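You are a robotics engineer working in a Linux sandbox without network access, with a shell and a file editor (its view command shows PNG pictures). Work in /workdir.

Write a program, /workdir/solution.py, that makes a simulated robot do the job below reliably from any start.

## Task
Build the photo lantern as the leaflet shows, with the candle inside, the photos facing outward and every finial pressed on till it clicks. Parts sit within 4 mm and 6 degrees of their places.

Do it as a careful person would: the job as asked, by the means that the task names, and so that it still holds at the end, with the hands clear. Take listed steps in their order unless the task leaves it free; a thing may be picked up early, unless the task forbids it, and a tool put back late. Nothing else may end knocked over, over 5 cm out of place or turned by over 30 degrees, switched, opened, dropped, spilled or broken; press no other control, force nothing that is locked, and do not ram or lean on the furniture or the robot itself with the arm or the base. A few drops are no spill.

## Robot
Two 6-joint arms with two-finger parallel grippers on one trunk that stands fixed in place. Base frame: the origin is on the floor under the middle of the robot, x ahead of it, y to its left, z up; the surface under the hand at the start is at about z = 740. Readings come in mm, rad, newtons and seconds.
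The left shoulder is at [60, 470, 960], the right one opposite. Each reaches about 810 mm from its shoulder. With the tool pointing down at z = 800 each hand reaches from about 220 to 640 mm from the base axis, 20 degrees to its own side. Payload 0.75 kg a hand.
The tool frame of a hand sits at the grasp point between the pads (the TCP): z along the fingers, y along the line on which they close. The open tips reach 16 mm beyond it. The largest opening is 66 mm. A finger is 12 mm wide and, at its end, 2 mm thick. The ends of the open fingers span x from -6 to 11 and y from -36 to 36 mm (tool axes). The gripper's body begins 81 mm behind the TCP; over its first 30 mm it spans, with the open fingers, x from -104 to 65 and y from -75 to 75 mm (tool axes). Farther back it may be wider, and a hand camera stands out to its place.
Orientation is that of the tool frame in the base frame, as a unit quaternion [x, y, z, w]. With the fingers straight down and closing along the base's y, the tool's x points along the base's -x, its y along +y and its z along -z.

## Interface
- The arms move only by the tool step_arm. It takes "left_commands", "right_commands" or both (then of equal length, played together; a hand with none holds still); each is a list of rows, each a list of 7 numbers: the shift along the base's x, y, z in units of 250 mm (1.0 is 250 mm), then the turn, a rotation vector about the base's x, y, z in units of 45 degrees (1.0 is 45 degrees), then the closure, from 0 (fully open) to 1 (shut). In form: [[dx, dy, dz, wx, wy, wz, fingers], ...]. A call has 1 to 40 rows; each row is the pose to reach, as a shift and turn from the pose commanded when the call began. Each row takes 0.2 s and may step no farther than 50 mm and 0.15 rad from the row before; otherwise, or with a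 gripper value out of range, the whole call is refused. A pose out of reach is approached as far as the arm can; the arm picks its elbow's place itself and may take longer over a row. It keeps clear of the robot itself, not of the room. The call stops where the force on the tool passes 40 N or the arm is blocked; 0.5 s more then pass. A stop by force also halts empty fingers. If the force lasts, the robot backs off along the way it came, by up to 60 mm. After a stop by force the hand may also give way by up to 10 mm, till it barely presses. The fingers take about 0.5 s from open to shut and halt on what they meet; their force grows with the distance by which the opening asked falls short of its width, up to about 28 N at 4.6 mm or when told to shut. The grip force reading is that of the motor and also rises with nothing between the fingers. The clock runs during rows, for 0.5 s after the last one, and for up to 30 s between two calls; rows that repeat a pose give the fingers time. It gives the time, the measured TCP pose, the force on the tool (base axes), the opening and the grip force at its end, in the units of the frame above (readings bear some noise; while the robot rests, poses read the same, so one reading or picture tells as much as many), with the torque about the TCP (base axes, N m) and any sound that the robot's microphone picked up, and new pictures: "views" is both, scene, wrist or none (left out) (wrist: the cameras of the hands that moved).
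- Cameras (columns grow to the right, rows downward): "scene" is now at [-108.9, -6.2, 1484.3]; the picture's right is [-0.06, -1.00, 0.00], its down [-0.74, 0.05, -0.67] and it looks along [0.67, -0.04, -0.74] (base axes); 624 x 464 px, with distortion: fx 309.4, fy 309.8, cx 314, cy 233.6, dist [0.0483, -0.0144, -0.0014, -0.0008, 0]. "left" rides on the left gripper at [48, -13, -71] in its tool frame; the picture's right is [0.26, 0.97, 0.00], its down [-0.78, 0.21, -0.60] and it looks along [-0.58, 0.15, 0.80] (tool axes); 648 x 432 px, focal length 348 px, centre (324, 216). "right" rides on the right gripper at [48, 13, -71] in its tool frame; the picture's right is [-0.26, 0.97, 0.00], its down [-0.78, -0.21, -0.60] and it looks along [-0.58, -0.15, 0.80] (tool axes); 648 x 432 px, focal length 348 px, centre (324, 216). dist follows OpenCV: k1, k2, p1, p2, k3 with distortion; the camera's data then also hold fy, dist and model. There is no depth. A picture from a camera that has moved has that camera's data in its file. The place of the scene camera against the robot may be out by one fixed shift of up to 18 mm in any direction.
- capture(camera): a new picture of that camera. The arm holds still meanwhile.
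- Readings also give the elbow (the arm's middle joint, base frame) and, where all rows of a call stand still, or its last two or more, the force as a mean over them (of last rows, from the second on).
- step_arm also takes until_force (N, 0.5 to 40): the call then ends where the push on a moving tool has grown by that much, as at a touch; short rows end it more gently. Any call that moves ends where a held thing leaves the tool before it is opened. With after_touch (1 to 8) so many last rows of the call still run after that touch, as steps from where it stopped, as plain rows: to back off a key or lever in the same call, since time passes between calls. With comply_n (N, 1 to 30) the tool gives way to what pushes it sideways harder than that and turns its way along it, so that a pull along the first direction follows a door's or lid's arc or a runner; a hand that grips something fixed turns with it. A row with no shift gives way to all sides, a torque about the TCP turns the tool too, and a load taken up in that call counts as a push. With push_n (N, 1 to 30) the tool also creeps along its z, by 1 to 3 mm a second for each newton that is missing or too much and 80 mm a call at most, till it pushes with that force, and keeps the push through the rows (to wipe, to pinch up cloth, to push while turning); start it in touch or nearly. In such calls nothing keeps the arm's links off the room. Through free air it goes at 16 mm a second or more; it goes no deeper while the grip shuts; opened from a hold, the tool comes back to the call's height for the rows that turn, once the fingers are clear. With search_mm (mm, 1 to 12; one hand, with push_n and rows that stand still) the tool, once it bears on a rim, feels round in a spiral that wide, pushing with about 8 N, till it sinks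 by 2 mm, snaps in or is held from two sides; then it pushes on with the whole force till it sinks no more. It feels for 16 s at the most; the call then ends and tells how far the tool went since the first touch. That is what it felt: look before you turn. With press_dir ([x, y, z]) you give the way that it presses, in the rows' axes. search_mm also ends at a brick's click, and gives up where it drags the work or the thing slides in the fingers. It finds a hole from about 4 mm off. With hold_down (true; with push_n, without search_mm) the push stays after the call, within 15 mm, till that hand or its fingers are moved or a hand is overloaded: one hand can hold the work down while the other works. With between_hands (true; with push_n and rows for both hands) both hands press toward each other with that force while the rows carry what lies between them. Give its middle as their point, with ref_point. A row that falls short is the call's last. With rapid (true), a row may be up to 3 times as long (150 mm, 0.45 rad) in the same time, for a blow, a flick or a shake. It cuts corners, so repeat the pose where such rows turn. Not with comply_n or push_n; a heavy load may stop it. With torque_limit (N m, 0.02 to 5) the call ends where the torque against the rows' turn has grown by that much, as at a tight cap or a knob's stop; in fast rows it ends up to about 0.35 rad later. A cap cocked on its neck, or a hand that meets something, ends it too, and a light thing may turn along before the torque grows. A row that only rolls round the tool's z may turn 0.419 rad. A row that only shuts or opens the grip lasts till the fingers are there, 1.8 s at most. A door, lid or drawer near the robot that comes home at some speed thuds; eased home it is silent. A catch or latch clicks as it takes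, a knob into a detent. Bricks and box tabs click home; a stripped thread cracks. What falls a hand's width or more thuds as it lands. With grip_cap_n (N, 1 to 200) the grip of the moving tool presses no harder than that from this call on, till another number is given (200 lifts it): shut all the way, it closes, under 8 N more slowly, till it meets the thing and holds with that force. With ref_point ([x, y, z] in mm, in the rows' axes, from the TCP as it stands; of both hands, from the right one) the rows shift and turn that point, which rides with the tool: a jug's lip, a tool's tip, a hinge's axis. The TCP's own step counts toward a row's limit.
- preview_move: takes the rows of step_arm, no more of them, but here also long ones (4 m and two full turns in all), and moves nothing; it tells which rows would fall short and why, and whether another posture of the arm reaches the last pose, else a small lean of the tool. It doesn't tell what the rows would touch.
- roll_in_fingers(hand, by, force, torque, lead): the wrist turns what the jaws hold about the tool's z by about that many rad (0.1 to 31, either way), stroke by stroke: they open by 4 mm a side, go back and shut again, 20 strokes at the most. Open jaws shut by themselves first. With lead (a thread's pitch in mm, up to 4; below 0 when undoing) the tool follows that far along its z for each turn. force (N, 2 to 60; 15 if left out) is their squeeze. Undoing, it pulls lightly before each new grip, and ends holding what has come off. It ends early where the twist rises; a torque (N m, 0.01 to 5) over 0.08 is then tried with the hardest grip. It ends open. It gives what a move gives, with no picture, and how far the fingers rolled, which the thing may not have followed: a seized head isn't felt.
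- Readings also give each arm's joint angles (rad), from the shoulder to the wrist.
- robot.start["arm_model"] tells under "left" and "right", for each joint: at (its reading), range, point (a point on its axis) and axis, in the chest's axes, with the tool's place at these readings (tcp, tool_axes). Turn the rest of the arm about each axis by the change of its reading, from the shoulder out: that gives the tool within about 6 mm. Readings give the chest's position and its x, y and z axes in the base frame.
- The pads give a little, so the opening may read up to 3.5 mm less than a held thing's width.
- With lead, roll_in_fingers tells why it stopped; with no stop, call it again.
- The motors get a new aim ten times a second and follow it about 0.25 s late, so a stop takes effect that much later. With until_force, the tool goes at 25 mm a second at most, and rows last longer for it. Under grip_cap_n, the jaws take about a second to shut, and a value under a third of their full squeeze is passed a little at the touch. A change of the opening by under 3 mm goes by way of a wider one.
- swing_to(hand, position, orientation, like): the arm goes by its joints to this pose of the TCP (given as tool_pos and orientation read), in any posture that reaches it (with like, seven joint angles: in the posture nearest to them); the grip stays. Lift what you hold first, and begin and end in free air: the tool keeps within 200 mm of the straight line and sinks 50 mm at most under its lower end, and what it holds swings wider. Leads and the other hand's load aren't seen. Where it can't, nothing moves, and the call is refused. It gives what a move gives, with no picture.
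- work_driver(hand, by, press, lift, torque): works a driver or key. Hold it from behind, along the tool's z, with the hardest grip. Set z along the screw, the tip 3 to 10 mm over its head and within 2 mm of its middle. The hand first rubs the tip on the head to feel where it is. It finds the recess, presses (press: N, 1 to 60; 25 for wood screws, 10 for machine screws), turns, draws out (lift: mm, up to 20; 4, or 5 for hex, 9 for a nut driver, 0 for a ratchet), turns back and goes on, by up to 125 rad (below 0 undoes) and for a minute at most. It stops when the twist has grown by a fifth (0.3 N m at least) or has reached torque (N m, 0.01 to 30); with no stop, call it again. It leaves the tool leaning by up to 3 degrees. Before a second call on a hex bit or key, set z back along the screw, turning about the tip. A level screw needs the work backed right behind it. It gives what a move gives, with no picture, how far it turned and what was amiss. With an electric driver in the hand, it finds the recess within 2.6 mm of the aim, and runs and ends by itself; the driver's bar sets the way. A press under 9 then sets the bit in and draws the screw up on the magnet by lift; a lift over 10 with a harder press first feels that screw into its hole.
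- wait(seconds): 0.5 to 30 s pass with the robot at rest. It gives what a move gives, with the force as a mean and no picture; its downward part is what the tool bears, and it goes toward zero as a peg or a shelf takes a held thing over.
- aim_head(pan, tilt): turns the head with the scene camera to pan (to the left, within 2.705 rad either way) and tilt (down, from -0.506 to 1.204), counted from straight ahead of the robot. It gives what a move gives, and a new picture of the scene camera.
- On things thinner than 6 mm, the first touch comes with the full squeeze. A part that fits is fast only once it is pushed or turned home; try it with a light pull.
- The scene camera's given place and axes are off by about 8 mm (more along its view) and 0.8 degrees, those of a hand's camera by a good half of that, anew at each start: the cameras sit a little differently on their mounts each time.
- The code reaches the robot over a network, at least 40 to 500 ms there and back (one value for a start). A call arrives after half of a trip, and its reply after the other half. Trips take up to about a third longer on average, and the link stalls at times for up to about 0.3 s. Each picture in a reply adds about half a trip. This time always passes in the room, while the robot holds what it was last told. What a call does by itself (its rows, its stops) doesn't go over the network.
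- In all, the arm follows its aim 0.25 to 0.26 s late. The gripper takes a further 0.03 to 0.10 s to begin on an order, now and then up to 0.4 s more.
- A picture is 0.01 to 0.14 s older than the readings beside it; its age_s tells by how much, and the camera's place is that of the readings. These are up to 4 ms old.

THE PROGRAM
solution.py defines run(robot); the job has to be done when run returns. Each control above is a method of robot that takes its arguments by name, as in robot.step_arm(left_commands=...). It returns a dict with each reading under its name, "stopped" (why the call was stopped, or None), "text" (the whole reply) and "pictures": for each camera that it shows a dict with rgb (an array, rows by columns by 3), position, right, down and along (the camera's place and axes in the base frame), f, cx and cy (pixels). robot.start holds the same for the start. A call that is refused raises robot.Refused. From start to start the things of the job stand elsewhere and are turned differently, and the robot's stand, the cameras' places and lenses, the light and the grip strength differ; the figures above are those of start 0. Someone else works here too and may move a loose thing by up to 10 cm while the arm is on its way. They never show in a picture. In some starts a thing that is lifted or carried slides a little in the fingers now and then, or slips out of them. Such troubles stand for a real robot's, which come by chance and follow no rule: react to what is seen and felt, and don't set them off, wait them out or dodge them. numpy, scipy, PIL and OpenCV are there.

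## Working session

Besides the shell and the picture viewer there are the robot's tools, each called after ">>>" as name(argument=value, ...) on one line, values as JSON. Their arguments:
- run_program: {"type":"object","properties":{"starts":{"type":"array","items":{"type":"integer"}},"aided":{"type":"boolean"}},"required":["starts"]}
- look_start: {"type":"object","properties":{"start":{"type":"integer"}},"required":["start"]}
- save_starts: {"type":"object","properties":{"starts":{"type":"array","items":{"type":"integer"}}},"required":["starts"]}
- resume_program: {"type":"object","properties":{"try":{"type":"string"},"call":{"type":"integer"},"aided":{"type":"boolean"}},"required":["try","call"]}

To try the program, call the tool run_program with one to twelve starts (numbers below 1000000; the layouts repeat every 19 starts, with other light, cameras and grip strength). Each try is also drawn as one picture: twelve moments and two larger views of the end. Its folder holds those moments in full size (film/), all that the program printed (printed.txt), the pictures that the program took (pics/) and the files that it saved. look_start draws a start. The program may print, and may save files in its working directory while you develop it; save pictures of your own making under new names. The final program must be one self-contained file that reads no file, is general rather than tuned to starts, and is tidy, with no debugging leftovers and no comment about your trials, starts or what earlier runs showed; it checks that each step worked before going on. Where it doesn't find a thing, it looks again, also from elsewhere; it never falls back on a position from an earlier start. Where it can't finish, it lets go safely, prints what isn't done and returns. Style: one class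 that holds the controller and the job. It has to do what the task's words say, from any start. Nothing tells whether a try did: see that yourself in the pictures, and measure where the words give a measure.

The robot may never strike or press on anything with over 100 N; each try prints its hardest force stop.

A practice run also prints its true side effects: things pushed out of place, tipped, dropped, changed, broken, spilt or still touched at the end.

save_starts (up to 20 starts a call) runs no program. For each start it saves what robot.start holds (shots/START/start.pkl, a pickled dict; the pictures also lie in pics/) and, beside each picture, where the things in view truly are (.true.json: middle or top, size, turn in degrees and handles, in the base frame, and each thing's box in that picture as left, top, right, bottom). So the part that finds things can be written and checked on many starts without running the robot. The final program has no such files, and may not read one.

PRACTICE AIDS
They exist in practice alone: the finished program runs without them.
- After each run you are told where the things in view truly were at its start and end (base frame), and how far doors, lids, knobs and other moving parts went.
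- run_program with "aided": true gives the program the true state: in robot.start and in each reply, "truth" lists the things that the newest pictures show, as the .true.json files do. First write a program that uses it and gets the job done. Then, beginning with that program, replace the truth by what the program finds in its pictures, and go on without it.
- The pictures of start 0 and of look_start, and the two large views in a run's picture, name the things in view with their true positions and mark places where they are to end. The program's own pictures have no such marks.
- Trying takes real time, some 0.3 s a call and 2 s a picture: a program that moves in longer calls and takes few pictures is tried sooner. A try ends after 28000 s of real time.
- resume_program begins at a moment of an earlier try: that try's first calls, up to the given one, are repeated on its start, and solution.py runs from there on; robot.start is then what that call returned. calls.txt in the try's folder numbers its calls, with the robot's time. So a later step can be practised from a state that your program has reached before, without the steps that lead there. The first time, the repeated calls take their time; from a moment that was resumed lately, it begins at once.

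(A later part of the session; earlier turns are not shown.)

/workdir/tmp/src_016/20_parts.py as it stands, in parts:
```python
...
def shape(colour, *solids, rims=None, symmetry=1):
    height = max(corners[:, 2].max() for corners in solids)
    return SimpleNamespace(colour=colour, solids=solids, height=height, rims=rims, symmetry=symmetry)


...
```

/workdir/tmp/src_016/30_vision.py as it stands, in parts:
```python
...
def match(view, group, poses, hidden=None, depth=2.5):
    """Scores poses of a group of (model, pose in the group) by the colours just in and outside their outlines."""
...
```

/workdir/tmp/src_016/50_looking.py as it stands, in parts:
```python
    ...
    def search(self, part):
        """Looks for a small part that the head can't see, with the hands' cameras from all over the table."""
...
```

```bash
cd /workdir && sed -n 388,446p runs/016_start35/trace.txt | cut -c1-190; echo; sed -n 157,232p runs/016_start35/trace.txt | cut -c1-170
```

```text
[242/52] STEP set_pillar clock 577.4 real 392
[242/52] set_pillar
[242/52] plan . pillar 6 . [294.5 102.2 746. ] . 45 -> ('left', np.float64(0.18), 'tilt 10', array([-0.5,  0.8,  1.1,  0. ,  1.1,  0.2]), array([-1. ,  0.4,  1.9,  0. ,  0.8,  0.1]))
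[242/52] pick pillar 6 . 35
[242/52] take_hold pillar 6 .
[243/52] set_fingers left 27 -> 26.8
[244/52] travel left [577.1 217.5 902.8] -> [-1.7 -0.5 -1.8  0.1  0.3 -0.1] F [ 2.3 -1.   3.6]
[245/53]    fit brown share 0.93 n 82 [-0.7  1.5  0.7  0.3  0.2  0. ] at [571.  218.1 746.7]
[245/53] find . pillar 6 10 -> True
[246/53] glide left [572.7 216.6 831.1] 14 -> [0.9 1.1 0.5 0.3 0.2 0.1] F [-1.9  1.8  3. ]
[246/53] align left [572.7 216.6 831.1] 1.8 0.020943951023931952 2 -> [0.9 1.1 0.5 0.3 0.2 0.1] F [-1.9  1.8  3. ]
[248/53] set_fingers left 0 -> 10.9
[249/53] glide left [571.  215.7 865.4] 10 [0. 0. 0.] -> [-0.3  0.4 -0.   0.  -0.1 -0.3] F [ 7.6 -1.8 -3.6]
[250/53] travel left [274.6 140.5 867.2] -> [ 2.3  3.6 -1.  -0.2 -0.4  0.5] F [ 1.5 -0.7  3.1]
[251/54]    fit brown share 0.86 n 137 [ 1.4 -0.8  0.7 -0.3 -0.8  0.2] at [272.9 137.2 785.2]
[251/54] see_held left . -> True
[251/54]    fit pale share 1.00 n 71 [-0.  -0.  -0.6  0.  -0.  -0.1] at [363.7  58.1 739.4]
[251/54]    fit pale share 1.00 n 70 [-0.  -0.  -0.5 -0.  -0.  -0.1] at [363.7  58.1 739.5]
[251/54] find . base 6 -> True
[252/54] glide left [294.7 101.9 854. ] 14 -> [ 0.1 -0.8  0.9  0.2  0.1 -0. ] F [-5.3  7.   0.5]
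[252/54] align left [294.7 101.9 854. ] 3.5 0.013962634015954637 -> [ 0.1 -0.8  0.9  0.2  0.1 -0. ] F [-5.3  7.   0.5]
[253/55]    fit pale share 1.00 n 142 [ 0.2 -0.2 -0.3 -0.  -0.1  0.1] at [363.9  57.9 739.7]
[253/55]    fit pale share 1.00 n 143 [ 0.2 -0.2 -0.3 -0.  -0.1  0.1] at [363.9  57.9 739.7]
[253/55] find . base 6 -> True
[254/55] land left [14.   0.9 81.8] [294.4 102.4 765.6] 0.012 -> [ 0.9 -0.3  4.5] miss [ 0.9 -0.3  2. ]
[255/55] land left [14.   0.9 81.8] [294.4 102.4 765.6] 0.012 -> [-0.7  0.2  1.5] miss [-0.7  0.3 -1. ]
[256/55] descend left [14.   0.9 81.8] 6.535942980699247 -> [ 0.8  1.1 -0.5] q3 1.82
[257/55] land left [14.   0.9 81.8] [294.6 102.  765.6] 0.012 -> [0.7 0.6 2.4] miss [ 0.3  0.6 -0.1]
[258/55] descend left [14.   0.9 81.8] 7.425536283256179 -> [ 4.3  0.7 -1.2] q3 1.81
[259/55] descend left [14.   0.9 81.8] 5 -> [ 8.9  1.1 -2. ] q3 1.80
[260/55] land left [14.   0.9 81.8] [294.1 102.  765.6] 0.012 -> [0.7 0.3 3.2] miss [0.5 0.7 0.7]
[261/55] descend left [14.   0.9 81.8] 8.226755566482097 -> [ 4.2  0.3 -1.4] q3 1.81
[262/55] descend left [14.   0.9 81.8] 5 -> [ 9.   0.3 -2.3] q3 1.80
[263/55] land left [14.   0.9 81.8] [294.  102.4 765.6] 0.012 -> [1.1 0.5 2.6] miss [1.3 0.9 0.1]
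[264/55] land left [14.   0.9 81.8] [294.  102.4 765.6] 0.012 -> [-0.2 -0.5  2.7] miss [-0.  -0.1  0.2]
[265/55] descend left [14.   0.9 81.8] 7.720133749430147 -> [ 0.7 -0.6 -2.7] q3 1.82
[265/55] feel_for left [14.   0.9 81.8] [294.4 102.4 763.1] . . 5 5 -> True
[266/55] glide left [295.8 100.2 827.1] 3 [0. 0. 0.] -> [ -4.2   8.  -12.3   2.    1.   -0.1] F [-0.2  0.3 13.6]
[267/55] push_home left [294.7 101.8 745.6] 0 -> False -4.092210292045252
[267/55] let_go left
[269/55] set_fingers left 24 -> 23.7
[270/55] glide left [295.3  99.7 898.1] 14 -> [ 2.1  0.8  2.5 -0.1 -0.6  0.3] F [-0.1 -0.1 -5.9]
[271/56]    fit pale share 1.00 n 212 [-0.2  0.1 -0.6  0.  -0.1 -0.1] at [363.7  58.  739.4]
[271/56]    fit pale share 1.00 n 212 [-0.2  0.1 -0.6  0.  -0.1 -0.1] at [363.7  58.  739.4]
[271/56] find . base 6 -> True
[271/56]    fit brown share 0.46 n 51 [-0.2 -0.   8.4  0.8 -0.1  0. ] at [294.3 102.  753.7]
[272/56] travel left [275.8 125.9 866.7] -> [ 0.1  1.8 -2.3  0.3 -0.  -0.3] F [ 1.  -1.6  4.4]
[273/57]    fit pale share 0.97 n 158 [ 0.3  0.4 -0.6  0.1 -0.1  0.1] at [364.   58.4 739.4]
[273/57]    fit pale share 0.97 n 156 [ 0.3  0.4 -0.6  0.1 -0.1  0.1] at [364.   58.4 739.4]
[273/57] find . base 6 -> True
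[273/57]    fit brown share 0.30 n 48 [ 0.2  0.2 -2.1  0.2 -0.3 -0. ] at [295.  102.6 743.2]
[273/57]    fit brown share 0.36 n 67 [-0.6 -2.6 14.   6.  -1.7 -0. ] at [294.2  99.8 759.3]
[274/57] travel left [276.  126.2 866.7] -> [ 0.3  0.1 -0.5  0.2 -0.1  0.1] F [-0.4 -2.2  3.4]
[275/58]    fit pale share 0.97 n 154 [-0.1 -0.3 -0.8  0.  -0.1 -0. ] at [363.9  58.1 739.2]
[275/58]    fit pale share 0.97 n 156 [-0.1 -0.3 -0.8  0.  -0.1 -0. ] at [363.9  58.1 739.2]
[275/58] find . base 6 -> True
[275/58]    fit brown share 0.37 n 66 [ 0.5  0.3  7.4 -0.  -0.   0. ] at [295.2 102.4 752.5]
[275/58]    fit brown share 0.35 n 67 [ 1.3 -1.7 15.6  8.5 -1.  -0.4] at [296.  100.4 760.8]
[275/58] TROUBLE RuntimeError('the pillar 6 is not seen in its place') ['set_pillar', 'seat', 'inspect']

[109/30] STEP set_pillar clock 301.1 real 198
[109/30] set_pillar
[109/30] plan . pillar 2 . [432.9  15.4 746. ] . 45 -> ('left', np.float64(1.59), 'tilt 10', array([-0.1,  0.8,  1.2, -0.1,  1.2,  1.4]), array([-0.9,  0.9,  1. ,  0.1,  
[109/30] pick pillar 2 . 35
[109/30] take_hold pillar 2 .
[110/30] travel right [ 300. -470. 1080.] -> [-0.1 -0.5 -1.9  0.1  0.4 -0. ] F [6.1 1.1 3.3]
[111/30] set_fingers left 27 -> 27.1
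[112/30] travel left [596.5 391.6 902.8] -> [-0.1 -0.6 -1.2 -0.1  0.   0. ] F [-0.8  0.6  1.4]
[113/31]    fit brown share 0.86 n 89 [ 0.4  2.5  1.6  0.5 -0.2 -0. ] at [596.7 393.9 747.6]
[113/31] find . pillar 2 10 -> True
[114/31] glide left [596.7 391.4 832. ] 14 -> [-0.3  0.3 -1.2  0.  -0.1 -0.3] F [ 0.2 -0.1  3.5]
[114/31] align left [596.7 391.4 832. ] 1.8 0.020943951023931952 2 -> [-0.3  0.3 -1.2  0.  -0.1 -0.3] F [ 0.2 -0.1  3.5]
[116/31] set_fingers left 0 -> 10.8
[117/31] glide left [597.6 390.7 868. ] 10 [0. 0. 0.] -> [ 0.8  0.8  2.4  0.2 -0.1 -0. ] F [ 1.2  0.7 -5.8]
[119/31] travel left [403.9  29.  868.9] -> [ 0.2  0.6 -1.3  0.   0.4  0. ] F [ 1.5 -0.9  4.2]
[120/32]    fit brown share 0.92 n 154 [-0.1 -0.6  0.3 -0.9 -0.3  0.2] at [402.6  29.5 785.1]
[120/32] see_held left . -> True
[120/32]    fit pale share 0.99 n 133 [ 0.1  0.1 -0.1 -0.  -0.1 -0. ] at [363.6  59.1 739.9]
[120/32]    fit pale share 0.99 n 133 [ 0.2  0.1 -0.1 -0.  -0.1 -0. ] at [363.6  59.1 739.9]
[120/32] find . base 6 -> True
[121/32] glide left [435.1  13.  856.5] 14 -> [1.4 0.2 2.5 0.2 0.  0.2] F [-11.7  13.9   1. ]
[121/32] align left [435.1  13.  856.5] 3.5 0.013962634015954637 -> [1.4 0.2 2.5 0.2 0.  0.2] F [-11.7  13.9   1. ]
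[122/33]    fit pale share 0.98 n 63 [ 0.2 -0.1  0.5 -0.  -0.1 -0.1] at [363.8  59.  740.5]
[122/33]    fit pale share 0.98 n 63 [ 0.2 -0.1  0.5 -0.  -0.1 -0.1] at [363.8  59.  740.5]
[122/33] find . base 6 -> True
[123/33] land left [16.9 -0.4 83.4] [432.8  15.8 766.6] 0.012 -> [-0.1  0.   4.1] miss [-0.1  0.   1.6]
[124/33] descend left [16.9 -0.4 83.4] 9.140371537247233 -> [ 0.8  0.1 -0.7] q3 0.91
[125/33] land left [16.9 -0.4 83.4] [433.1  15.5 766.6] 0.012 -> [0.  0.3 3. ] miss [-0.4  0.3  0.5]
[126/33] descend left [16.9 -0.4 83.4] 8.040862569167075 -> [ 2.7  0.5 -1. ] q3 0.90
[127/33] descend left [16.9 -0.4 83.4] 5 -> [ 5.2  0.3 -1.2] q3 0.89
[128/33] land left [16.9 -0.4 83.4] [433.2  15.  766.6] 0.012 -> [ 1.4 -0.3  1.5] miss [ 0.6 -0.1 -1. ]
[129/33] descend left [16.9 -0.4 83.4] 6.465953571702016 -> [ 3.2  0.  -1. ] q3 0.90
[130/33] descend left [16.9 -0.4 83.4] 5 -> [ 5.5  0.1 -1.4] q3 0.88
[131/33] land left [16.9 -0.4 83.4] [432.   16.4 766.6] 0.012 -> [ 0.4 -0.4  3. ] miss [ 1.4 -0.2  0.5]
[132/33] land left [16.9 -0.4 83.4] [432.   16.4 766.6] 0.012 -> [0.5 0.5 4.8] miss [1.5 0.7 2.3]
[133/33] land left [16.9 -0.4 83.4] [432.   16.4 766.6] 0.012 -> [-3.2  0.2  0.4] miss [-2.2  0.4 -2.1]
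[134/33] land left [16.9 -0.4 83.4] [432.   16.4 766.6] 0.012 -> [1.3 0.1 3.8] miss [2.3 0.3 1.3]
[135/33] descend left [16.9 -0.4 83.4] 8.78586602225073 -> [ 2.3 -0.2 -1. ] q3 0.90
[136/33] descend left [16.9 -0.4 83.4] 5 -> [ 5.2 -0.1 -1.5] q3 0.89
[137/33] land left [16.9 -0.4 83.4] [432.   16.4 766.6] 0.012 -> [-2.5 -0.3  2.4] miss [-1.5 -0.1 -0.1]
[138/33] land left [16.9 -0.4 83.4] [432.   16.4 766.6] 0.012 -> [ 0.9 -1.3  3.2] miss [ 1.9 -1.1  0.7]
[139/33] land left [16.9 -0.4 83.4] [432.   16.4 766.6] 0.012 -> [-0.5  0.7  1.7] miss [ 0.5  0.9 -0.8]
[140/33] descend left [16.9 -0.4 83.4] 6.665610371247908 -> [-0.2  1.1 -1.7] q3 0.91
[141/33] descend left [16.9 -0.4 83.4] 5 -> [ 2.9  1.1 -1.8] q3 0.90
[141/33] feel_for left [16.9 -0.4 83.4] [432.8  15.8 764.1] . . 5 5 -> False
[142/33] glide left [437.7  11.7 862.3] 8 [0. 0. 0.] -> [ 1.8 -0.7  2.1 -0.2 -0.4  0.2] F [-0.1  1.2 -5.3]
[143/33] travel left [404.8  28.3 868.5] -> [ 1.3 -1.4  2.5 -0.1 -0.2 -0.3] F [ 2.9 -3.2  3.2]
[144/34]    fit brown share 0.52 n 88 [-3.5  5.2 -0.1  3.   1.6 -0. ] at [397.8  37.5 781. ]
[144/34]    fit brown share 0.92 n 160 [-1.9  2.4  1.3  0.1 -0.3 -0.1] at [389.6  45.3 783.6]
[144/34] see_held left . -> True
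[144/34]    fit pale share 1.00 n 136 [-0.   0.1 -0.  -0.  -0.1  0.1] at [363.8  59.1 740. ]
[144/34]    fit pale share 1.00 n 136 [-0.   0.1  0.  -0.  -0.1  0.1] at [363.8  59.1 740. ]
[144/34] find . base 6 -> True
[145/34] glide left [433.9  14.7 856.6] 14 -> [ 1.4 -0.2  0.2 -0.5 -0.3  0.3] F [ 4.4 -6.7 -2.7]
[145/34] align left [433.9  14.7 856.6] 3.5 0.013962634015954637 -> [ 1.4 -0.2  0.2 -0.5 -0.3  0.3] F [ 4.4 -6.7 -2.7]
[146/35]    fit pale share 0.94 n 17 [ 0.1 -0.1  0.  -0.  -0.  -0.1] at [363.9  59.  740. ]
[146/35]    fit pale share 0.94 n 17 [ 0.1 -0.1  0.  -0.  -0.  -0.1] at [363.9  59.  740. ]
[146/35]    fit pale share 0.94 n 17 [ 0.1 -0.1  0.  -0.  -0.  -0. ] at [363.9  59.  740. ]
[146/35] find . base 6 -> False
[147/35] land left [33.9 -0.1 78.1] [432.8  16.  766.1] 0.012 -> [ 1.4 -0.5  4.1] miss [ 1.4 -0.5  1.6]
[148/35] land left [33.9 -0.1 78.1] [432.8  16.  766.1] 0.012 -> [1.4 1.2 2.5] miss [1.4 1.2 0. ]
[149/35] land left [33.9 -0.1 78.1] [432.8  16.  766.1] 0.012 -> [ 0.1 -0.4  3.1] miss [ 0.1 -0.4  0.6]
[150/35] descend left [33.9 -0.1 78.1] 8.082319487505629 -> [ 0.6 -0.2 -1.8] q3 1.26
[151/35] descend left [33.9 -0.1 78.1] 5 -> [ 0.6 -0.1 -8.5] q3 1.26
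[151/35] feel_for left [33.9 -0.1 78.1] [432.8  16.  763.6] . . 5 5 -> True
[152/35] glide left [434.8  13.  829.7] 3 [0. 0. 0.] -> [-0.7  1.2 -4.6  0.2  0.2  0.4] F [0.9 0.  5.4]
[152/35] push_home left [433.2  15.5 746.1] 0 -> False 3.0823063920915956
[152/35] let_go left
[154/35] set_fingers left 24 -> 23.6
[155/35] glide left [435.7  11.8 905.1] 14 -> [ 0.3  1.1  1.3 -0.2 -0.1  0.6] F [-0.1  0.3 -5.5]
[156/36]    fit pale share 0.00 n 0 [0. 0. 0. 0. 0. 0.] at [363.8  59.1 740. ]
[156/36]    fit pale share 0.00 n 0 [-8.  0.  0.  0.  0. -9.] at [355.8  59.1 740. ]
[156/36]    fit pale share 0.00 n 0 [0. 0. 0. 0. 0. 0.] at [363.8  59.1 740. ]
[156/36] find . base 6 -> False
[156/36]    fit brown share 0.98 n 82 [-0.6 -0.7 -0.4  0.3  0.   0.1] at [432.6  14.8 745.7]
[156/36] inspect left pillar 2 -> True [-0.6 -0.7 -0.4  0.3  0.   0.1] -0.43111049915864896
```

```bash
cd /workdir && cat > tmp/sh.py <<'E'
import sys,re
# sh.py RUN_startNN first_call last_call [regex to drop]
run,a,b=sys.argv[1],int(sys.argv[2]),int(sys.argv[3]); drop=sys.argv[4] if len(sys.argv)>4 else 'fit pale|align|set_fingers|plan |take_hold|find . base 6 -> True'
for l in open(f'/workdir/runs/{run}/trace.txt'):
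    m=re.match(r'\[(\d+)/',l)
    if m and a<=int(m[1])<=b and not re.search(drop,l):
        l=re.sub(r'(land|descend) (left|right) \[[^]]*\] (\[[^]]*\] [\d.]+|[\d.]+)',r'\1',l); l=re.sub(r' F \[.*','',l); l=re.sub(r'(\d\.\d)\d{3,}',r'\1',l); l=re.sub(r' +',' ',l)
        print(l.rstrip()[:170])
E
for s in 36 43 50 51; do echo == $s; grep -n "STEP set_pillar\|TROUBLE" runs/016_start$s/trace.txt | head -9 | cut -c1-100; done
```

```text
== 36
192:[128/32] STEP set_pillar clock 356.3 real 241
234:[155/36] STEP set_pillar clock 421.6 real 290
332:[220/44] TROUBLE RuntimeError('the pillar 2 is not seen in its place') ['set_pillar', 'seat', 'i
336:[223/45] STEP set_pillar clock 586.2 real 411
383:[249/50] STEP set_pillar clock 646.8 real 449
422:[273/54] STEP set_pillar clock 699.8 real 485
460:[293/58] STEP set_pillar clock 740.4 real 515
497:[312/62] STEP set_pillar clock 777.4 real 540
499:[312/62] TROUBLE RuntimeError("the next part can't be brought to its place") ['set_pillar', 'fet
== 43
144:[96/27] STEP set_pillar clock 269.6 real 174
186:[120/31] STEP set_pillar clock 329.5 real 220
226:[142/35] STEP set_pillar clock 376.6 real 256
264:[163/39] STEP set_pillar clock 422.4 real 285
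303:[184/43] STEP set_pillar clock 468.4 real 315
367:[223/49] TROUBLE RuntimeError('the pillar 5 is not seen in its place') ['set_pillar', 'seat', 'i
371:[226/50] STEP set_pillar clock 563.0 real 386
422:[252/55] STEP set_pillar clock 618.3 real 419
424:[252/55] TROUBLE RuntimeError("the next part can't be brought to its place") ['set_pillar', 'fet
== 50
133:[89/28] STEP set_pillar clock 243.4 real 164
173:[110/32] STEP set_pillar clock 288.0 real 196
214:[133/36] STEP set_pillar clock 338.0 real 238
251:[151/40] STEP set_pillar clock 373.2 real 262
289:[171/44] STEP set_pillar clock 411.4 real 288
378:[226/52] TROUBLE RuntimeError('the pillar 5 is not seen in its place') ['set_pillar', 'seat', 'i
382:[229/53] STEP set_pillar clock 536.2 real 382
504:[312/64] TROUBLE RuntimeError('the pillar 6 is not seen in its place') ['set_pillar', 'seat', 'i
508:[315/65] STEP set_pillar clock 734.9 real 530
== 51
137:[85/28] STEP set_pillar clock 240.0 real 159
179:[108/32] STEP set_pillar clock 294.7 real 199
216:[129/36] STEP set_pillar clock 338.9 real 234
254:[151/40] STEP set_pillar clock 385.9 real 267
295:[176/44] STEP set_pillar clock 442.6 real 304
332:[197/48] STEP set_pillar clock 486.0 real 334
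394:[236/54] TROUBLE RuntimeError('the pillar 6 is not seen in its place') ['set_pillar', 'seat', 'i
398:[239/55] STEP set_pillar clock 588.1 real 414
400:[239/55] TROUBLE RuntimeError("the next part can't be brought to its place") ['set_pillar', 'fet
```

```bash
cd /workdir && python3 tmp/sh.py 016_start36 162 217; echo; python3 tmp/sh.py 016_start43 192 219; echo; python3 tmp/sh.py 016_start51 205 232
```

```text
[162/37] glide left [513. 480.3 858.6] 10 [0. 0. 0.] -> [ 1. -0. 2.6 -0.2 -0.6 0.6]
[164/37] travel left [308.9 -20.9 860.9] -> [ 2.1 0.7 -0.6 0.2 0.3 0.1]
[165/38] fit brown share 0.88 n 120 [ 0.6 -1.2 -0.2 -0.7 -0.4 0.1] at [307.6 -23. 783.9]
[165/38] see_held left . -> True
[166/38] glide left [308.7 -55.1 848.7] 14 -> [ 0.6 -2. 1.1 -0.1 0.1 0.1]
[168/39] land -> [1.1 0.7 1.5] miss [ 1.1 0.7 -1. ]
[169/39] land -> [4. 2.3 6.6] miss [4. 2.3 4.1]
[170/39] land -> [-0.2 0.4 1.7] miss [-0.2 0.4 -0.8]
[171/39] descend -> [ 1.4 0.9 -1.3] q3 1.10
[172/39] descend -> [ 2.9 0.9 -1.3] q3 1.09
[173/39] land -> [-1. -1.2 1.8] miss [-1.2 -1. -0.7]
[174/39] land -> [ 0.4 -0.1 1.5] miss [ 0.2 0.1 -1. ]
[175/39] descend -> [ 1.3 -0.1 -1.1] q3 1.09
[176/39] descend -> [ 5.4 0.2 -1.6] q3 1.08
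[177/39] land -> [ 0.4 -0.3 4.2] miss [ 1.2 -0.1 1.7]
[178/39] descend -> [ 2.7 -0. -1.3] q3 1.10
[179/39] descend -> [ 3.9 -0.2 -1.5] q3 1.09
[180/39] land -> [-2.4 -1.1 2.6] miss [-1.2 -0.9 0.1]
[181/39] land -> [-0.9 0.1 1.6] miss [ 0.3 0.3 -0.9]
[182/39] descend -> [ 0.6 0.5 -0.8] q3 1.10
[183/39] descend -> [ 1.7 0.4 -1. ] q3 1.09
[184/39] land -> [2.5 1. 2.4] miss [ 1.1 0.8 -0.1]
[185/39] land -> [1. 0.8 2. ] miss [-0.4 0.6 -0.5]
[186/39] descend -> [ 1.3 1. -1.1] q3 1.10
[187/39] descend -> [ 4.4 1.4 -1.7] q3 1.09
[187/39] feel_for left [17. 0.1 75.7] [308.8 -54.8 763. ] . . 5 5 -> False
[188/39] glide left [311.5 -58.6 853.9] 8 [0. 0. 0.] -> [ 0.4 0.2 0.3 -0.4 -0.2 0. ]
[189/39] travel left [309.4 -20.8 861.1] -> [-0.6 -0.1 0.9 -0.5 -0.1 0.5]
[190/40] fit brown share 0.63 n 93 [-0.4 1.7 0.1 2.5 0.7 -0. ] at [309.5 -18.3 782.7]
[190/40] fit brown share 0.75 n 118 [-0.8 2.3 0.8 0.6 0.3 0.1] at [307.9 -14.6 782.6]
[190/40] see_held left . -> True
[191/40] glide left [307.6 -51.8 848.7] 14 -> [ 0.5 -0.6 -1.6 -0.2 -0.1 -0.2]
[193/41] land -> [-0.1 -0.3 2.2] miss [-0.1 -0.3 -0.3]
[194/41] descend -> [ 2.1 0.2 -1.4] q3 1.28
[195/41] descend -> [ 4.6 0.4 -1.9] q3 1.27
[196/41] land -> [-1.3 -0.4 2. ] miss [-1.5 -0.6 -0.5]
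[197/41] land -> [ 1.7 -0.1 1.8] miss [ 1.5 -0.3 -0.7]
[198/41] land -> [-0.5 1. 2.3] miss [-0.6 0.8 -0.2]
[199/41] descend -> [ 1.3 0.6 -1.5] q3 1.28
[200/41] descend -> [ 5. 0.8 -1.9] q3 1.27
[201/41] land -> [-0.2 -0.3 2.9] miss [-1. -0.3 0.4]
[202/41] descend -> [ 0.3 -0.3 -1.8] q3 1.29
[203/41] descend -> [ 2.3 -0.1 -2.2] q3 1.28
[204/41] land -> [-0.5 0.5 2.1] miss [-1.7 0.3 -0.4]
[205/41] land -> [ 2. -0.4 2.8] miss [ 0.8 -0.6 0.3]
[206/41] descend -> [ 2.4 0. -2.1] q3 1.27
[207/41] descend -> [ 5.1 0.2 -2.5] q3 1.27
[208/41] land -> [-1.5 -0.2 3.1] miss [-2.5 -0.5 0.6]
[209/41] descend -> [ 0.2 -0.7 -2.7] q3 1.28
[209/41] feel_for left [22.6 0.1 74.5] [308.8 -54.7 763.3] . . 5 5 -> True
[210/41] glide left [307.7 -52.8 822.1] 3 [0. 0. 0.] -> [ -2.6 7.1 -14.8 2. 0.9 0.2]
[212/41] press 3.0 [ 0.5 5.6 -9.2 1.3 0.4 0.3]
[212/41] push_home left [309. -55.3 745.8] 0 -> False 7.7
[212/41] let_go left
[215/41] glide left [307.9 -59.1 910. ] 14 -> [-0.2 1.1 1. 0.2 0.2 -0. ]
[216/42] fit brown share 0.19 n 17 [ 0.1 0.1 16. -0.1 0.3 0. ] at [308.6 -55.1 762.2]
[217/42] travel left [286.5 -19.6 868.7] -> [-0.6 -0.2 -1.9 0.3 0.2 0.1]

[193/44] travel left [293.7 120.6 867.1] -> [ 2.8 3.8 -0.3 0.2 0. 0.7]
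[194/45] fit brown share 0.91 n 127 [ 1.2 -1.3 -0.9 -0.5 -0.7 0. ] at [290.5 117.4 783. ]
[194/45] see_held left . -> True
[195/45] glide left [322.2 86.9 857.3] 14 -> [-1.9 -0.9 -0.1 -0.1 0.2 -0.1]
[197/46] land -> [-0.9 0.1 2.3] miss [-0.9 0.1 -0.2]
[198/46] descend -> [ 2.2 -0.7 -0.7] q3 1.68
[199/46] land -> [1. 1.8 2.2] miss [ 0.6 1.8 -0.3]
[200/46] land -> [ 0.6 -0. 1.6] miss [ 0.2 -0. -0.9]
[201/46] descend -> [ 2.2 0.5 -0.4] q3 1.68
[202/46] land -> [1.5 0.2 2.3] miss [ 1.3 0.2 -0.2]
[203/46] land -> [ 1.4 -1.1 2.2] miss [ 1.2 -1.1 -0.3]
[204/46] land -> [-0.2 1. 3.3] miss [-0.4 1. 0.8]
[205/46] descend -> [ 2.6 0.6 -0.8] q3 1.69
[206/46] descend -> [ 7.7 0.3 -1.8] q3 1.67
[207/46] land -> [ 0.7 -1.3 3.4] miss [ 0.5 -1.1 0.9]
[208/46] land -> [-0.7 -0.8 2.6] miss [-0.9 -0.6 0.1]
[209/46] descend -> [ 1.7 -1.6 -1.1] q3 1.68
[210/46] descend -> [ 7. -1.5 -2.1] q3 1.67
[211/46] land -> [ 1.5 -0.5 2. ] miss [ 0.7 -0.5 -0.5]
[212/46] descend -> [ 2.7 -1.5 -2.3] q3 1.68
[213/46] descend -> [ 6.9 -1.1 -3.5] q3 1.66
[213/46] feel_for left [14.7 0.1 83.1] [320.5 88.8 764.4] . . 5 5 -> True
[214/46] glide left [326.1 80.3 829.8] 3 [0. 0. 0.] -> [ -5. 6.5 -11.8 1.5 1.2 0. ]
[215/46] push_home left [320.9 88.3 746.9] 0 -> False -4.5
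[215/46] let_go left
[217/46] !! step_arm None {'heard': 'thud'}
[218/46] glide left [326.6 81.8 899. ] 14 -> [-0.7 -0.4 2. -0.2 0.2 -0.2]
[219/47] fit brown share 0.40 n 42 [-0.3 0.2 -0.3 -0.2 -0.2 0. ] at [320.6 88.7 746.6]

[206/49] glide left [615.8 176.2 859.6] 10 [0. 0. 0.] -> [-0.3 1.1 -0.5 0.2 0. 0.2]
[208/49] travel left [291.6 147.3 861. ] -> [ 0.5 0.3 -0.7 -0.3 -0.2 -0.3]
[209/50] fit brown share 0.89 n 128 [ 1.6 -1. 1.2 -0.5 -1. 0.1] at [292.2 146.6 785.4]
[209/50] see_held left . -> True
[210/50] glide left [318.6 112. 846.7] 14 -> [-1.3 -0.1 -0.2 0.4 -0.1 0.4]
[212/51] land -> [0.6 2.8 2.7] miss [0.6 2.7 0.2]
[213/51] land -> [-0.6 0.8 2.5] miss [-0.6 0.8 0. ]
[214/51] land -> [-0.7 0.5 2.1] miss [-0.7 0.5 -0.4]
[215/51] descend -> [ 1.2 1.4 -0.7] q3 1.86
[216/51] land -> [ 0.8 -0.1 2.7] miss [0.4 0.1 0.2]
[217/51] descend -> [ 2.9 0.6 -0.8] q3 1.86
[218/51] descend -> [ 8.1 0.4 -2.1] q3 1.84
[219/51] land -> [ 0. -0.5 2.2] miss [ 0.2 -0.3 -0.3]
[220/51] descend -> [ 2.8 -0.6 -1.3] q3 1.85
[221/51] descend -> [ 6.3 -0.4 -2.1] q3 1.84
[222/51] land -> [ 1.6 -0.4 2.6] miss [ 2.2 -0.4 0.1]
[223/51] land -> [-0.5 0.2 2.2] miss [ 0.1 0.2 -0.3]
[224/51] descend -> [ 1.1 0.4 -1.9] q3 1.86
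[225/51] descend -> [ 5.2 0.2 -2.6] q3 1.84
[225/51] feel_for left [17.2 0.7 74.4] [317.8 112.1 762.2] . . 5 5 -> True
[226/51] glide left [321.8 107.4 819.5] 3 [0. 0. 0.] -> [ -4.8 7.6 -12.7 1.8 1.4 0.1]
[228/51] press 3.0 [ 2.2 0.9 2.7 -0.6 -0.4 -0. ]
[228/51] push_home left [318.2 111.6 744.7] 0 -> False -4.1
[228/51] let_go left
[231/51] !! step_arm None {'heard': 'thud'}
[231/51] glide left [320.2 105.1 898.1] 14 -> [ 1. 1.2 1. -0.1 -0.3 0. ]
[232/52] fit brown share 0.28 n 28 [-0.2 0.1 0.6 -0. 0.1 0. ] at [317.3 111.9 745.4]
```

```bash
cd /workdir && cat > tmp/tp.py <<'E'
import re,glob,sys,numpy as np
np.set_printoptions(precision=1,suppress=True,linewidth=200)
def vec(s): return np.array(s.split(),float)
rows=[]
for f in sorted(glob.glob('runs/01[56]_*/trace.txt')):
    step=None; taps=[]; last=None
    for l in open(f):
        m=re.search(r'\] (set_pillar|set_candle|set_top|set_slide|set_finial)',l)
        if m: step=m[1]
        if step!=sys.argv[1]: continue
        if ' land ' in l: last=vec(re.search(r'-> \[([^]]*)\]',l)[1]); new=True
        if ' descend ' in l:
            d=vec(re.search(r'-> \[([^]]*)\]',l)[1]); q3=float(l.split()[-1])
            if new: taps.append([last,[d],q3]); new=False
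            else: taps[-1][1].append(d)
        if ' feel_for ' in l:
            ok=l.strip().endswith('True')
            rows.append((f[5:16],taps[0],ok and len(taps)==1,len(taps))); taps=[]
rows.sort(key=lambda r:r[1][2])
print(len(rows),sum(r[2] for r in rows))
for f,t,ok,n in rows:
    if not ok or len(t[1])>1: print(f,'q3 %.2f'%t[2],'OK ' if ok else 'no%d'%n,t[0],*t[1])
S=np.array([np.r_[t[2],t[0],t[1][0]] for f,t,ok,n in rows if ok])
for lo,hi in((0,1),(1,1.3),(1.3,1.6),(1.6,2.5)):
    s=S[(S[:,0]>=lo)&(S[:,0]<hi)]; print(lo,hi,len(s),'land',s[:,1:4].mean(0),s[:,1:4].std(0),'after',s[:,4:].mean(0),s[:,4:].std(0),'min',s[:,1].min(),'max',s[:,1].max(), 'skid',(s[:,4]-s[:,1]).mean().round(2),(s[:,4]-s[:,1]).std().round(2))
E
python3 tmp/tp.py set_pillar
```

```text
146 126
016_start36 q3 0.60 OK  [0.9 0.3 4.2] [ 2.6  0.2 -0.8] [ 2.   0.2 -9.6]
015_start19 q3 0.87 OK  [-0.6  0.9  4.5] [ 0.9  0.6 -2.4] [ 0.7  0.8 -9.2]
016_start47 q3 0.87 OK  [-0.3  1.   2.4] [ 1.  -0.3 -2.5] [ 0.9 -0.4 -8.6]
015_start19 q3 0.90 OK  [ 0.3 -0.1  2. ] [ 1.  -0.1 -2.5] [ 1.5  0.1 -6.9]
015_start27 q3 0.90 no2 [1.1 0.7 3.5] [ 2.7  0.3 -0.4]
016_start35 q3 0.91 no5 [-0.1  0.   4.1] [ 0.8  0.1 -0.7]
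015_start28 q3 0.93 no2 [ 0.9 -0.6  4.1] [ 3.5 -0.6  0.5]
016_start49 q3 0.94 OK  [0.9 0.  3. ] [ 2.7 -0.1 -2.1] [  2.1  -0.1 -10. ]
015_start22 q3 0.97 no5 [ 0.  -0.6  4.6] [ 1. -1. -1.] [ 3.8 -0.8 -1.1]
016_start34 q3 0.97 no2 [ 0.1 -0.7  3.2] [ 1.7 -0.1  0.9]
015_start21 q3 1.04 no2 [ 0.1 -0.3  2.7] [ 0.8 -0.  -1.1] [ 3.8  0.2 -1.3]
015_start26 q3 1.10 OK  [ 0.9 -1.3  2.8] [ 2.4 -0.2 -1.5] [ 2.1  0.3 -9.2]
015_start28 q3 1.10 OK  [-0.4  0.1  2.5] [ 1.5 -0.5 -2.2] [ 1.  -0.4 -8.8]
016_start36 q3 1.10 no5 [-0.2  0.4  1.7] [ 1.4  0.9 -1.3] [ 2.9  0.9 -1.3]
015_start31 q3 1.12 no2 [-0.7  0.3  3.6] [ 0.   0.6 -0.2]
015_start28 q3 1.13 no2 [-0.2 -0.1  1.8] [2.2 1.3 0.4]
016_start40 q3 1.13 OK  [-0.2  0.3  2.4] [ 1.7  0.4 -1.2] [ 3.2  0.6 -6.8]
016_start49 q3 1.13 no5 [0.8 0.4 2.7] [ 2.   1.4 -0.1]
016_start35 q3 1.26 OK  [ 0.1 -0.4  3.1] [ 0.6 -0.2 -1.8] [ 0.6 -0.1 -8.5]
016_start36 q3 1.28 no5 [-0.1 -0.3  2.2] [ 2.1  0.2 -1.4] [ 4.6  0.4 -1.9]
015_start26 q3 1.32 OK  [ 1.  -0.3  1.9] [ 1.8 -0.4 -1.6] [ 0.9  0.1 -8.6]
015_start25 q3 1.50 OK  [ 0.1 -0.4  2.1] [ 1.2  0.5 -1.6] [ 0.7  0.3 -9.9]
015_start21 q3 1.57 OK  [-0.5 -0.3  1.1] [-0.1 -0.1 -2.3] [-0.6 -0.1 -7.8]
016_start49 q3 1.59 no5 [-0.5 -0.1  4.3] [ 2.5 -0.1 -0.5]
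016_start50 q3 1.64 no5 [0.9 0.8 1.9] [ 2.9  0.2 -0.4]
016_start50 q3 1.66 no5 [ 0.  -0.4  2. ] [ 3.6 -0.1 -0.4]
016_start43 q3 1.68 no5 [-0.9  0.1  2.3] [ 2.2 -0.7 -0.7]
015_start22 q3 1.73 OK  [-0.7 -0.1  2. ] [ 0.7 -0.5 -2.2] [ 5.5  0.1 -3. ]
016_start42 q3 1.73 OK  [-0.3 -0.1  1.5] [ 0.4  0.  -2.3] [ 0.6  0.7 -8.4]
016_start50 q3 1.78 no5 [-0.5 -0.7  2.2] [ 1.6 -0.5 -0.5]
016_start35 q3 1.82 no4 [-0.7  0.2  1.5] [ 0.8  1.1 -0.5]
016_start49 q3 1.82 OK  [-1.1  0.2  3.2] [ 0.9  0.9 -2. ] [ 5.2  0.2 -2.5]
016_start51 q3 1.86 no4 [-0.7  0.5  2.1] [ 1.2  1.4 -0.7]
016_start50 q3 1.92 no5 [-0.8 -0.1  2.3] [ 2.  -0.1 -0.2]
016_start50 q3 2.04 no4 [ 1.1 -0.1  3. ] [ 3.9 -1.  -1.1] [ 7.1 -1.  -1.5]
0 1 23 land [0.3 0.2 3.2] [0.7 0.5 0.9] after [ 0.9  0.1 -4.2] [0.8 0.3 1.5] min -0.7 max 2.6 skid 0.6 0.88
1 1.3 41 land [-0.1  0.   2.5] [0.6 0.5 0.8] after [ 0.7  0.1 -3.9] [0.6 0.3 1.3] min -1.2 max 1.3 skid 0.8 0.67
1.3 1.6 33 land [0.2 0.1 2.6] [0.5 0.4 0.7] after [ 0.5  0.1 -4.5] [0.6 0.3 1.1] min -1.2 max 1.2 skid 0.32 0.6
1.6 2.5 29 land [-0.1 -0.   2.5] [0.6 0.4 0.6] after [ 0.7  0.1 -4.5] [0.4 0.4 1. ] min -1.4 max 1.2 skid 0.73 0.67
```

```bash
cd /workdir && python3 tmp/sh.py 016_start50 171 222 'fit pale|align|set_fingers|plan |take_hold'; cat dev/mont.py
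```

```text
[171/44] find . base 6 -> True
[171/44] fit brown share 0.88 n 85 [-0.4 0.6 0.4 -0. -0.1 -0. ] at [293.5 -33.4 746.3]
[171/44] inspect left pillar 4 -> True [-0.4 0.6 0.4 -0. -0.1 -0. ] 0.3
[171/44] STEP set_pillar clock 411.4 real 288
[171/44] set_pillar
[171/44] pick pillar 5 . 35
[173/44] travel left [606.9 198.4 902.5] -> [-0.6 -3.1 0.4 -0.2 -0.1 0. ]
[174/45] fit brown share 0.92 n 86 [-1.5 0.7 0. 0.1 0.2 0. ] at [604.2 200. 746. ]
[174/45] find . pillar 5 10 -> True
[175/45] glide left [605.7 198.9 824.5] 14 -> [ 0.3 1.2 -2.2 -0. 0.3 -0.1]
[180/45] glide left [606.9 197.8 860.6] 10 [0. 0. 0.] -> [-0.9 0.3 -0.8 0. 0.1 -0.2]
[181/45] travel left [352.6 119.4 863.1] -> [ 1.2 2.2 -3.2 0.1 -0.1 0. ]
[182/46] fit brown share 0.78 n 127 [ 3.2 -2.2 1.1 -0.2 -0.7 0.1] at [352.4 117.1 787.7]
[182/46] fit brown share 0.82 n 132 [ 1.6 -0.3 0.1 -0.6 -1.3 0. ] at [353.6 116.2 787.7]
[182/46] see_held left . -> True
[182/46] find . base 6 -> True
[183/46] glide left [365.7 88.3 850. ] 14 -> [-1.3 -0.7 -1.1 0.3 -0. -0.4]
[184/47] find . base 6 -> True
[185/47] land -> [-0.3 1.9 3.1] miss [-0.3 1.9 0.6]
[186/47] land -> [0.7 1.1 2.3] miss [ 0.7 1.1 -0.2]
[187/47] land -> [0.9 0.8 1.9] miss [ 0.9 0.8 -0.6]
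[188/47] descend -> [ 2.9 0.2 -0.4] q3 1.64
[189/47] land -> [0.5 0.9 2.7] miss [0.7 0.9 0.2]
[190/47] land -> [-0.3 0.1 2.7] miss [-0.1 0.1 0.2]
[191/47] descend -> [ 1.1 0.1 -0.1] q3 1.65
[192/47] land -> [1.2 0.8 2.8] miss [1. 1. 0.3]
[193/47] land -> [ 1.3 -0.6 3.6] miss [ 1.1 -0.4 1.1]
[194/47] descend -> [ 4. -1. -0.4] q3 1.64
[195/47] land -> [-0.2 -0.4 1.9] miss [ 0.2 -0.2 -0.6]
[196/47] descend -> [ 2.1 -0.1 -0.3] q3 1.64
[197/47] land -> [0.2 0.1 3.4] miss [ 1.2 -0.1 0.9]
[198/47] descend -> [ 4. -0.5 -0.7] q3 1.64
[198/47] feel_for left [16.9 0.9 76.6] [365.8 88.3 763.3] . . 5 5 -> False
[199/47] glide left [368.2 84.9 856.1] 8 [0. 0. 0.] -> [-0.5 0.4 2.7 -0.1 0.1 0.2]
[200/47] travel left [334.9 119.5 862. ] -> [ 1.2 1.6 -0.4 -0.2 -0. 0.6]
[201/48] fit brown share 0.72 n 125 [-5.9 6.3 -0.2 4.1 3.4 -0.1] at [328.7 124.1 783.8]
[201/48] fit brown share 0.83 n 151 [-2.2 2.1 1.8 0.4 0.4 -0.1] at [327.3 125.2 784.6]
[201/48] see_held left . -> True
[201/48] find . base 6 -> True
[202/48] glide left [365.7 88.8 850.1] 14 -> [ 0.1 -0. 0.3 -0.1 0.1 -0.1]
[203/49] find . base 6 -> True
[204/49] land -> [ 0.7 -2.1 2. ] miss [ 0.7 -2.1 -0.5]
[205/49] land -> [-0.5 -0.7 2.2] miss [-0.5 -0.7 -0.3]
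[206/49] descend -> [ 1.6 -0.5 -0.5] q3 1.78
[207/49] land -> [ 1.1 -0.4 4.3] miss [ 0.7 -0.6 1.8]
[208/49] descend -> [ 5.6 -1.1 -0.7] q3 1.77
[209/49] land -> [-0.4 0.8 1.7] miss [-0.2 0.4 -0.8]
[210/49] descend -> [ 1.9 1. -0.6] q3 1.78
[211/49] land -> [0.9 1. 3.4] miss [0.7 0.8 0.9]
[212/49] land -> [-1.3 0.2 2. ] miss [-1.5 0. -0.5]
[213/49] descend -> [ 1. -0.7 -0.9] q3 1.78
[214/49] descend -> [ 7.1 -0.1 -1.7] q3 1.77
[215/49] land -> [0.1 1.2 2.8] miss [-0.7 1. 0.3]
[216/49] land -> [ 0.1 -0.3 1.3] miss [-0.7 -0.5 -1.2]
[217/49] descend -> [ 0.7 0.5 -2.5] q3 1.79
[217/49] feel_for left [26.9 0.8 73.7] [365.6 88.5 763.4] . . 5 5 -> True
[218/49] glide left [366. 88.3 822.9] 3 [0. 0. 0.] -> [-1.1 0.3 0.2 0.2 0.2 0. ]
[218/49] push_home left [366. 88. 745.9] 0 -> False -1.7
[218/49] let_go left
[221/49] glide left [368.5 87.4 900.6] 14 -> [-1. 0.6 1.6 -0.1 0.1 -0. ]
[222/50] find . base 6 -> True
[222/50] fit brown share 0.42 n 46 [ 0.1 0.1 10. 0.6 0.1 0. ] at [366.4 88.4 756.1]
import sys,pickle,cv2,numpy as np
def mont(fs,out='/workdir/tmp/a.png',cols=3,sc=1.0,rot=True):
    ims=[]
    for f in fs:
        im=pickle.load(open(f,'rb'))['rgb'][:,:,::-1] if f.endswith('pkl') else cv2.imread(f)
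        if rot and im.shape[0]==432 and not f.endswith("jpg"): im=cv2.rotate(im,cv2.ROTATE_180)
        im=cv2.resize(im,(int(648*sc),int(432*sc)),interpolation=cv2.INTER_AREA if sc<1 else cv2.INTER_CUBIC)
        cv2.putText(im,f.split('/')[-1][:-4],(5,18),0,.6,(0,255,255),2); ims.append(im)
    while len(ims)%cols: ims.append(np.zeros_like(ims[0]))
    cv2.imwrite(out,np.vstack([np.hstack(ims[i:i+cols]) for i in range(0,len(ims),cols)]))
if __name__=='__main__': mont(sys.argv[3:],cols=int(sys.argv[1]),sc=float(sys.argv[2]))
```

```bash
cd /workdir && cat > tmp/cr.py <<'E'
import sys,cv2,numpy as np
# cr.py cols scale x0 y0 x1 y1 files... (upright overlays)
cols=int(sys.argv[1]); sc=float(sys.argv[2]); x0,y0,x1,y1=map(int,sys.argv[3:7]); ims=[]
for f in sys.argv[7:]:
    im=cv2.imread(f)
    if not f.endswith('jpg') and im.shape[0]==432: im=im[::-1,::-1].copy()
    im=cv2.resize(im[y0:y1,x0:x1],None,fx=sc,fy=sc,interpolation=cv2.INTER_CUBIC); cv2.putText(im,f.split('/')[1][-7:]+' '+f.split('/')[-1][:-4],(5,16),0,.5,(0,255,255),1); ims.append(im)
while len(ims)%cols: ims.append(np.zeros_like(ims[0]))
cv2.imwrite('/workdir/tmp/a.png',np.vstack([np.hstack(ims[i:i+cols]) for i in range(0,len(ims),cols)]))
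E
python3 dev/mont.py 2 1 runs/016_start50/v04{6,7,8,9}.jpg
```

```text
(no output)
```

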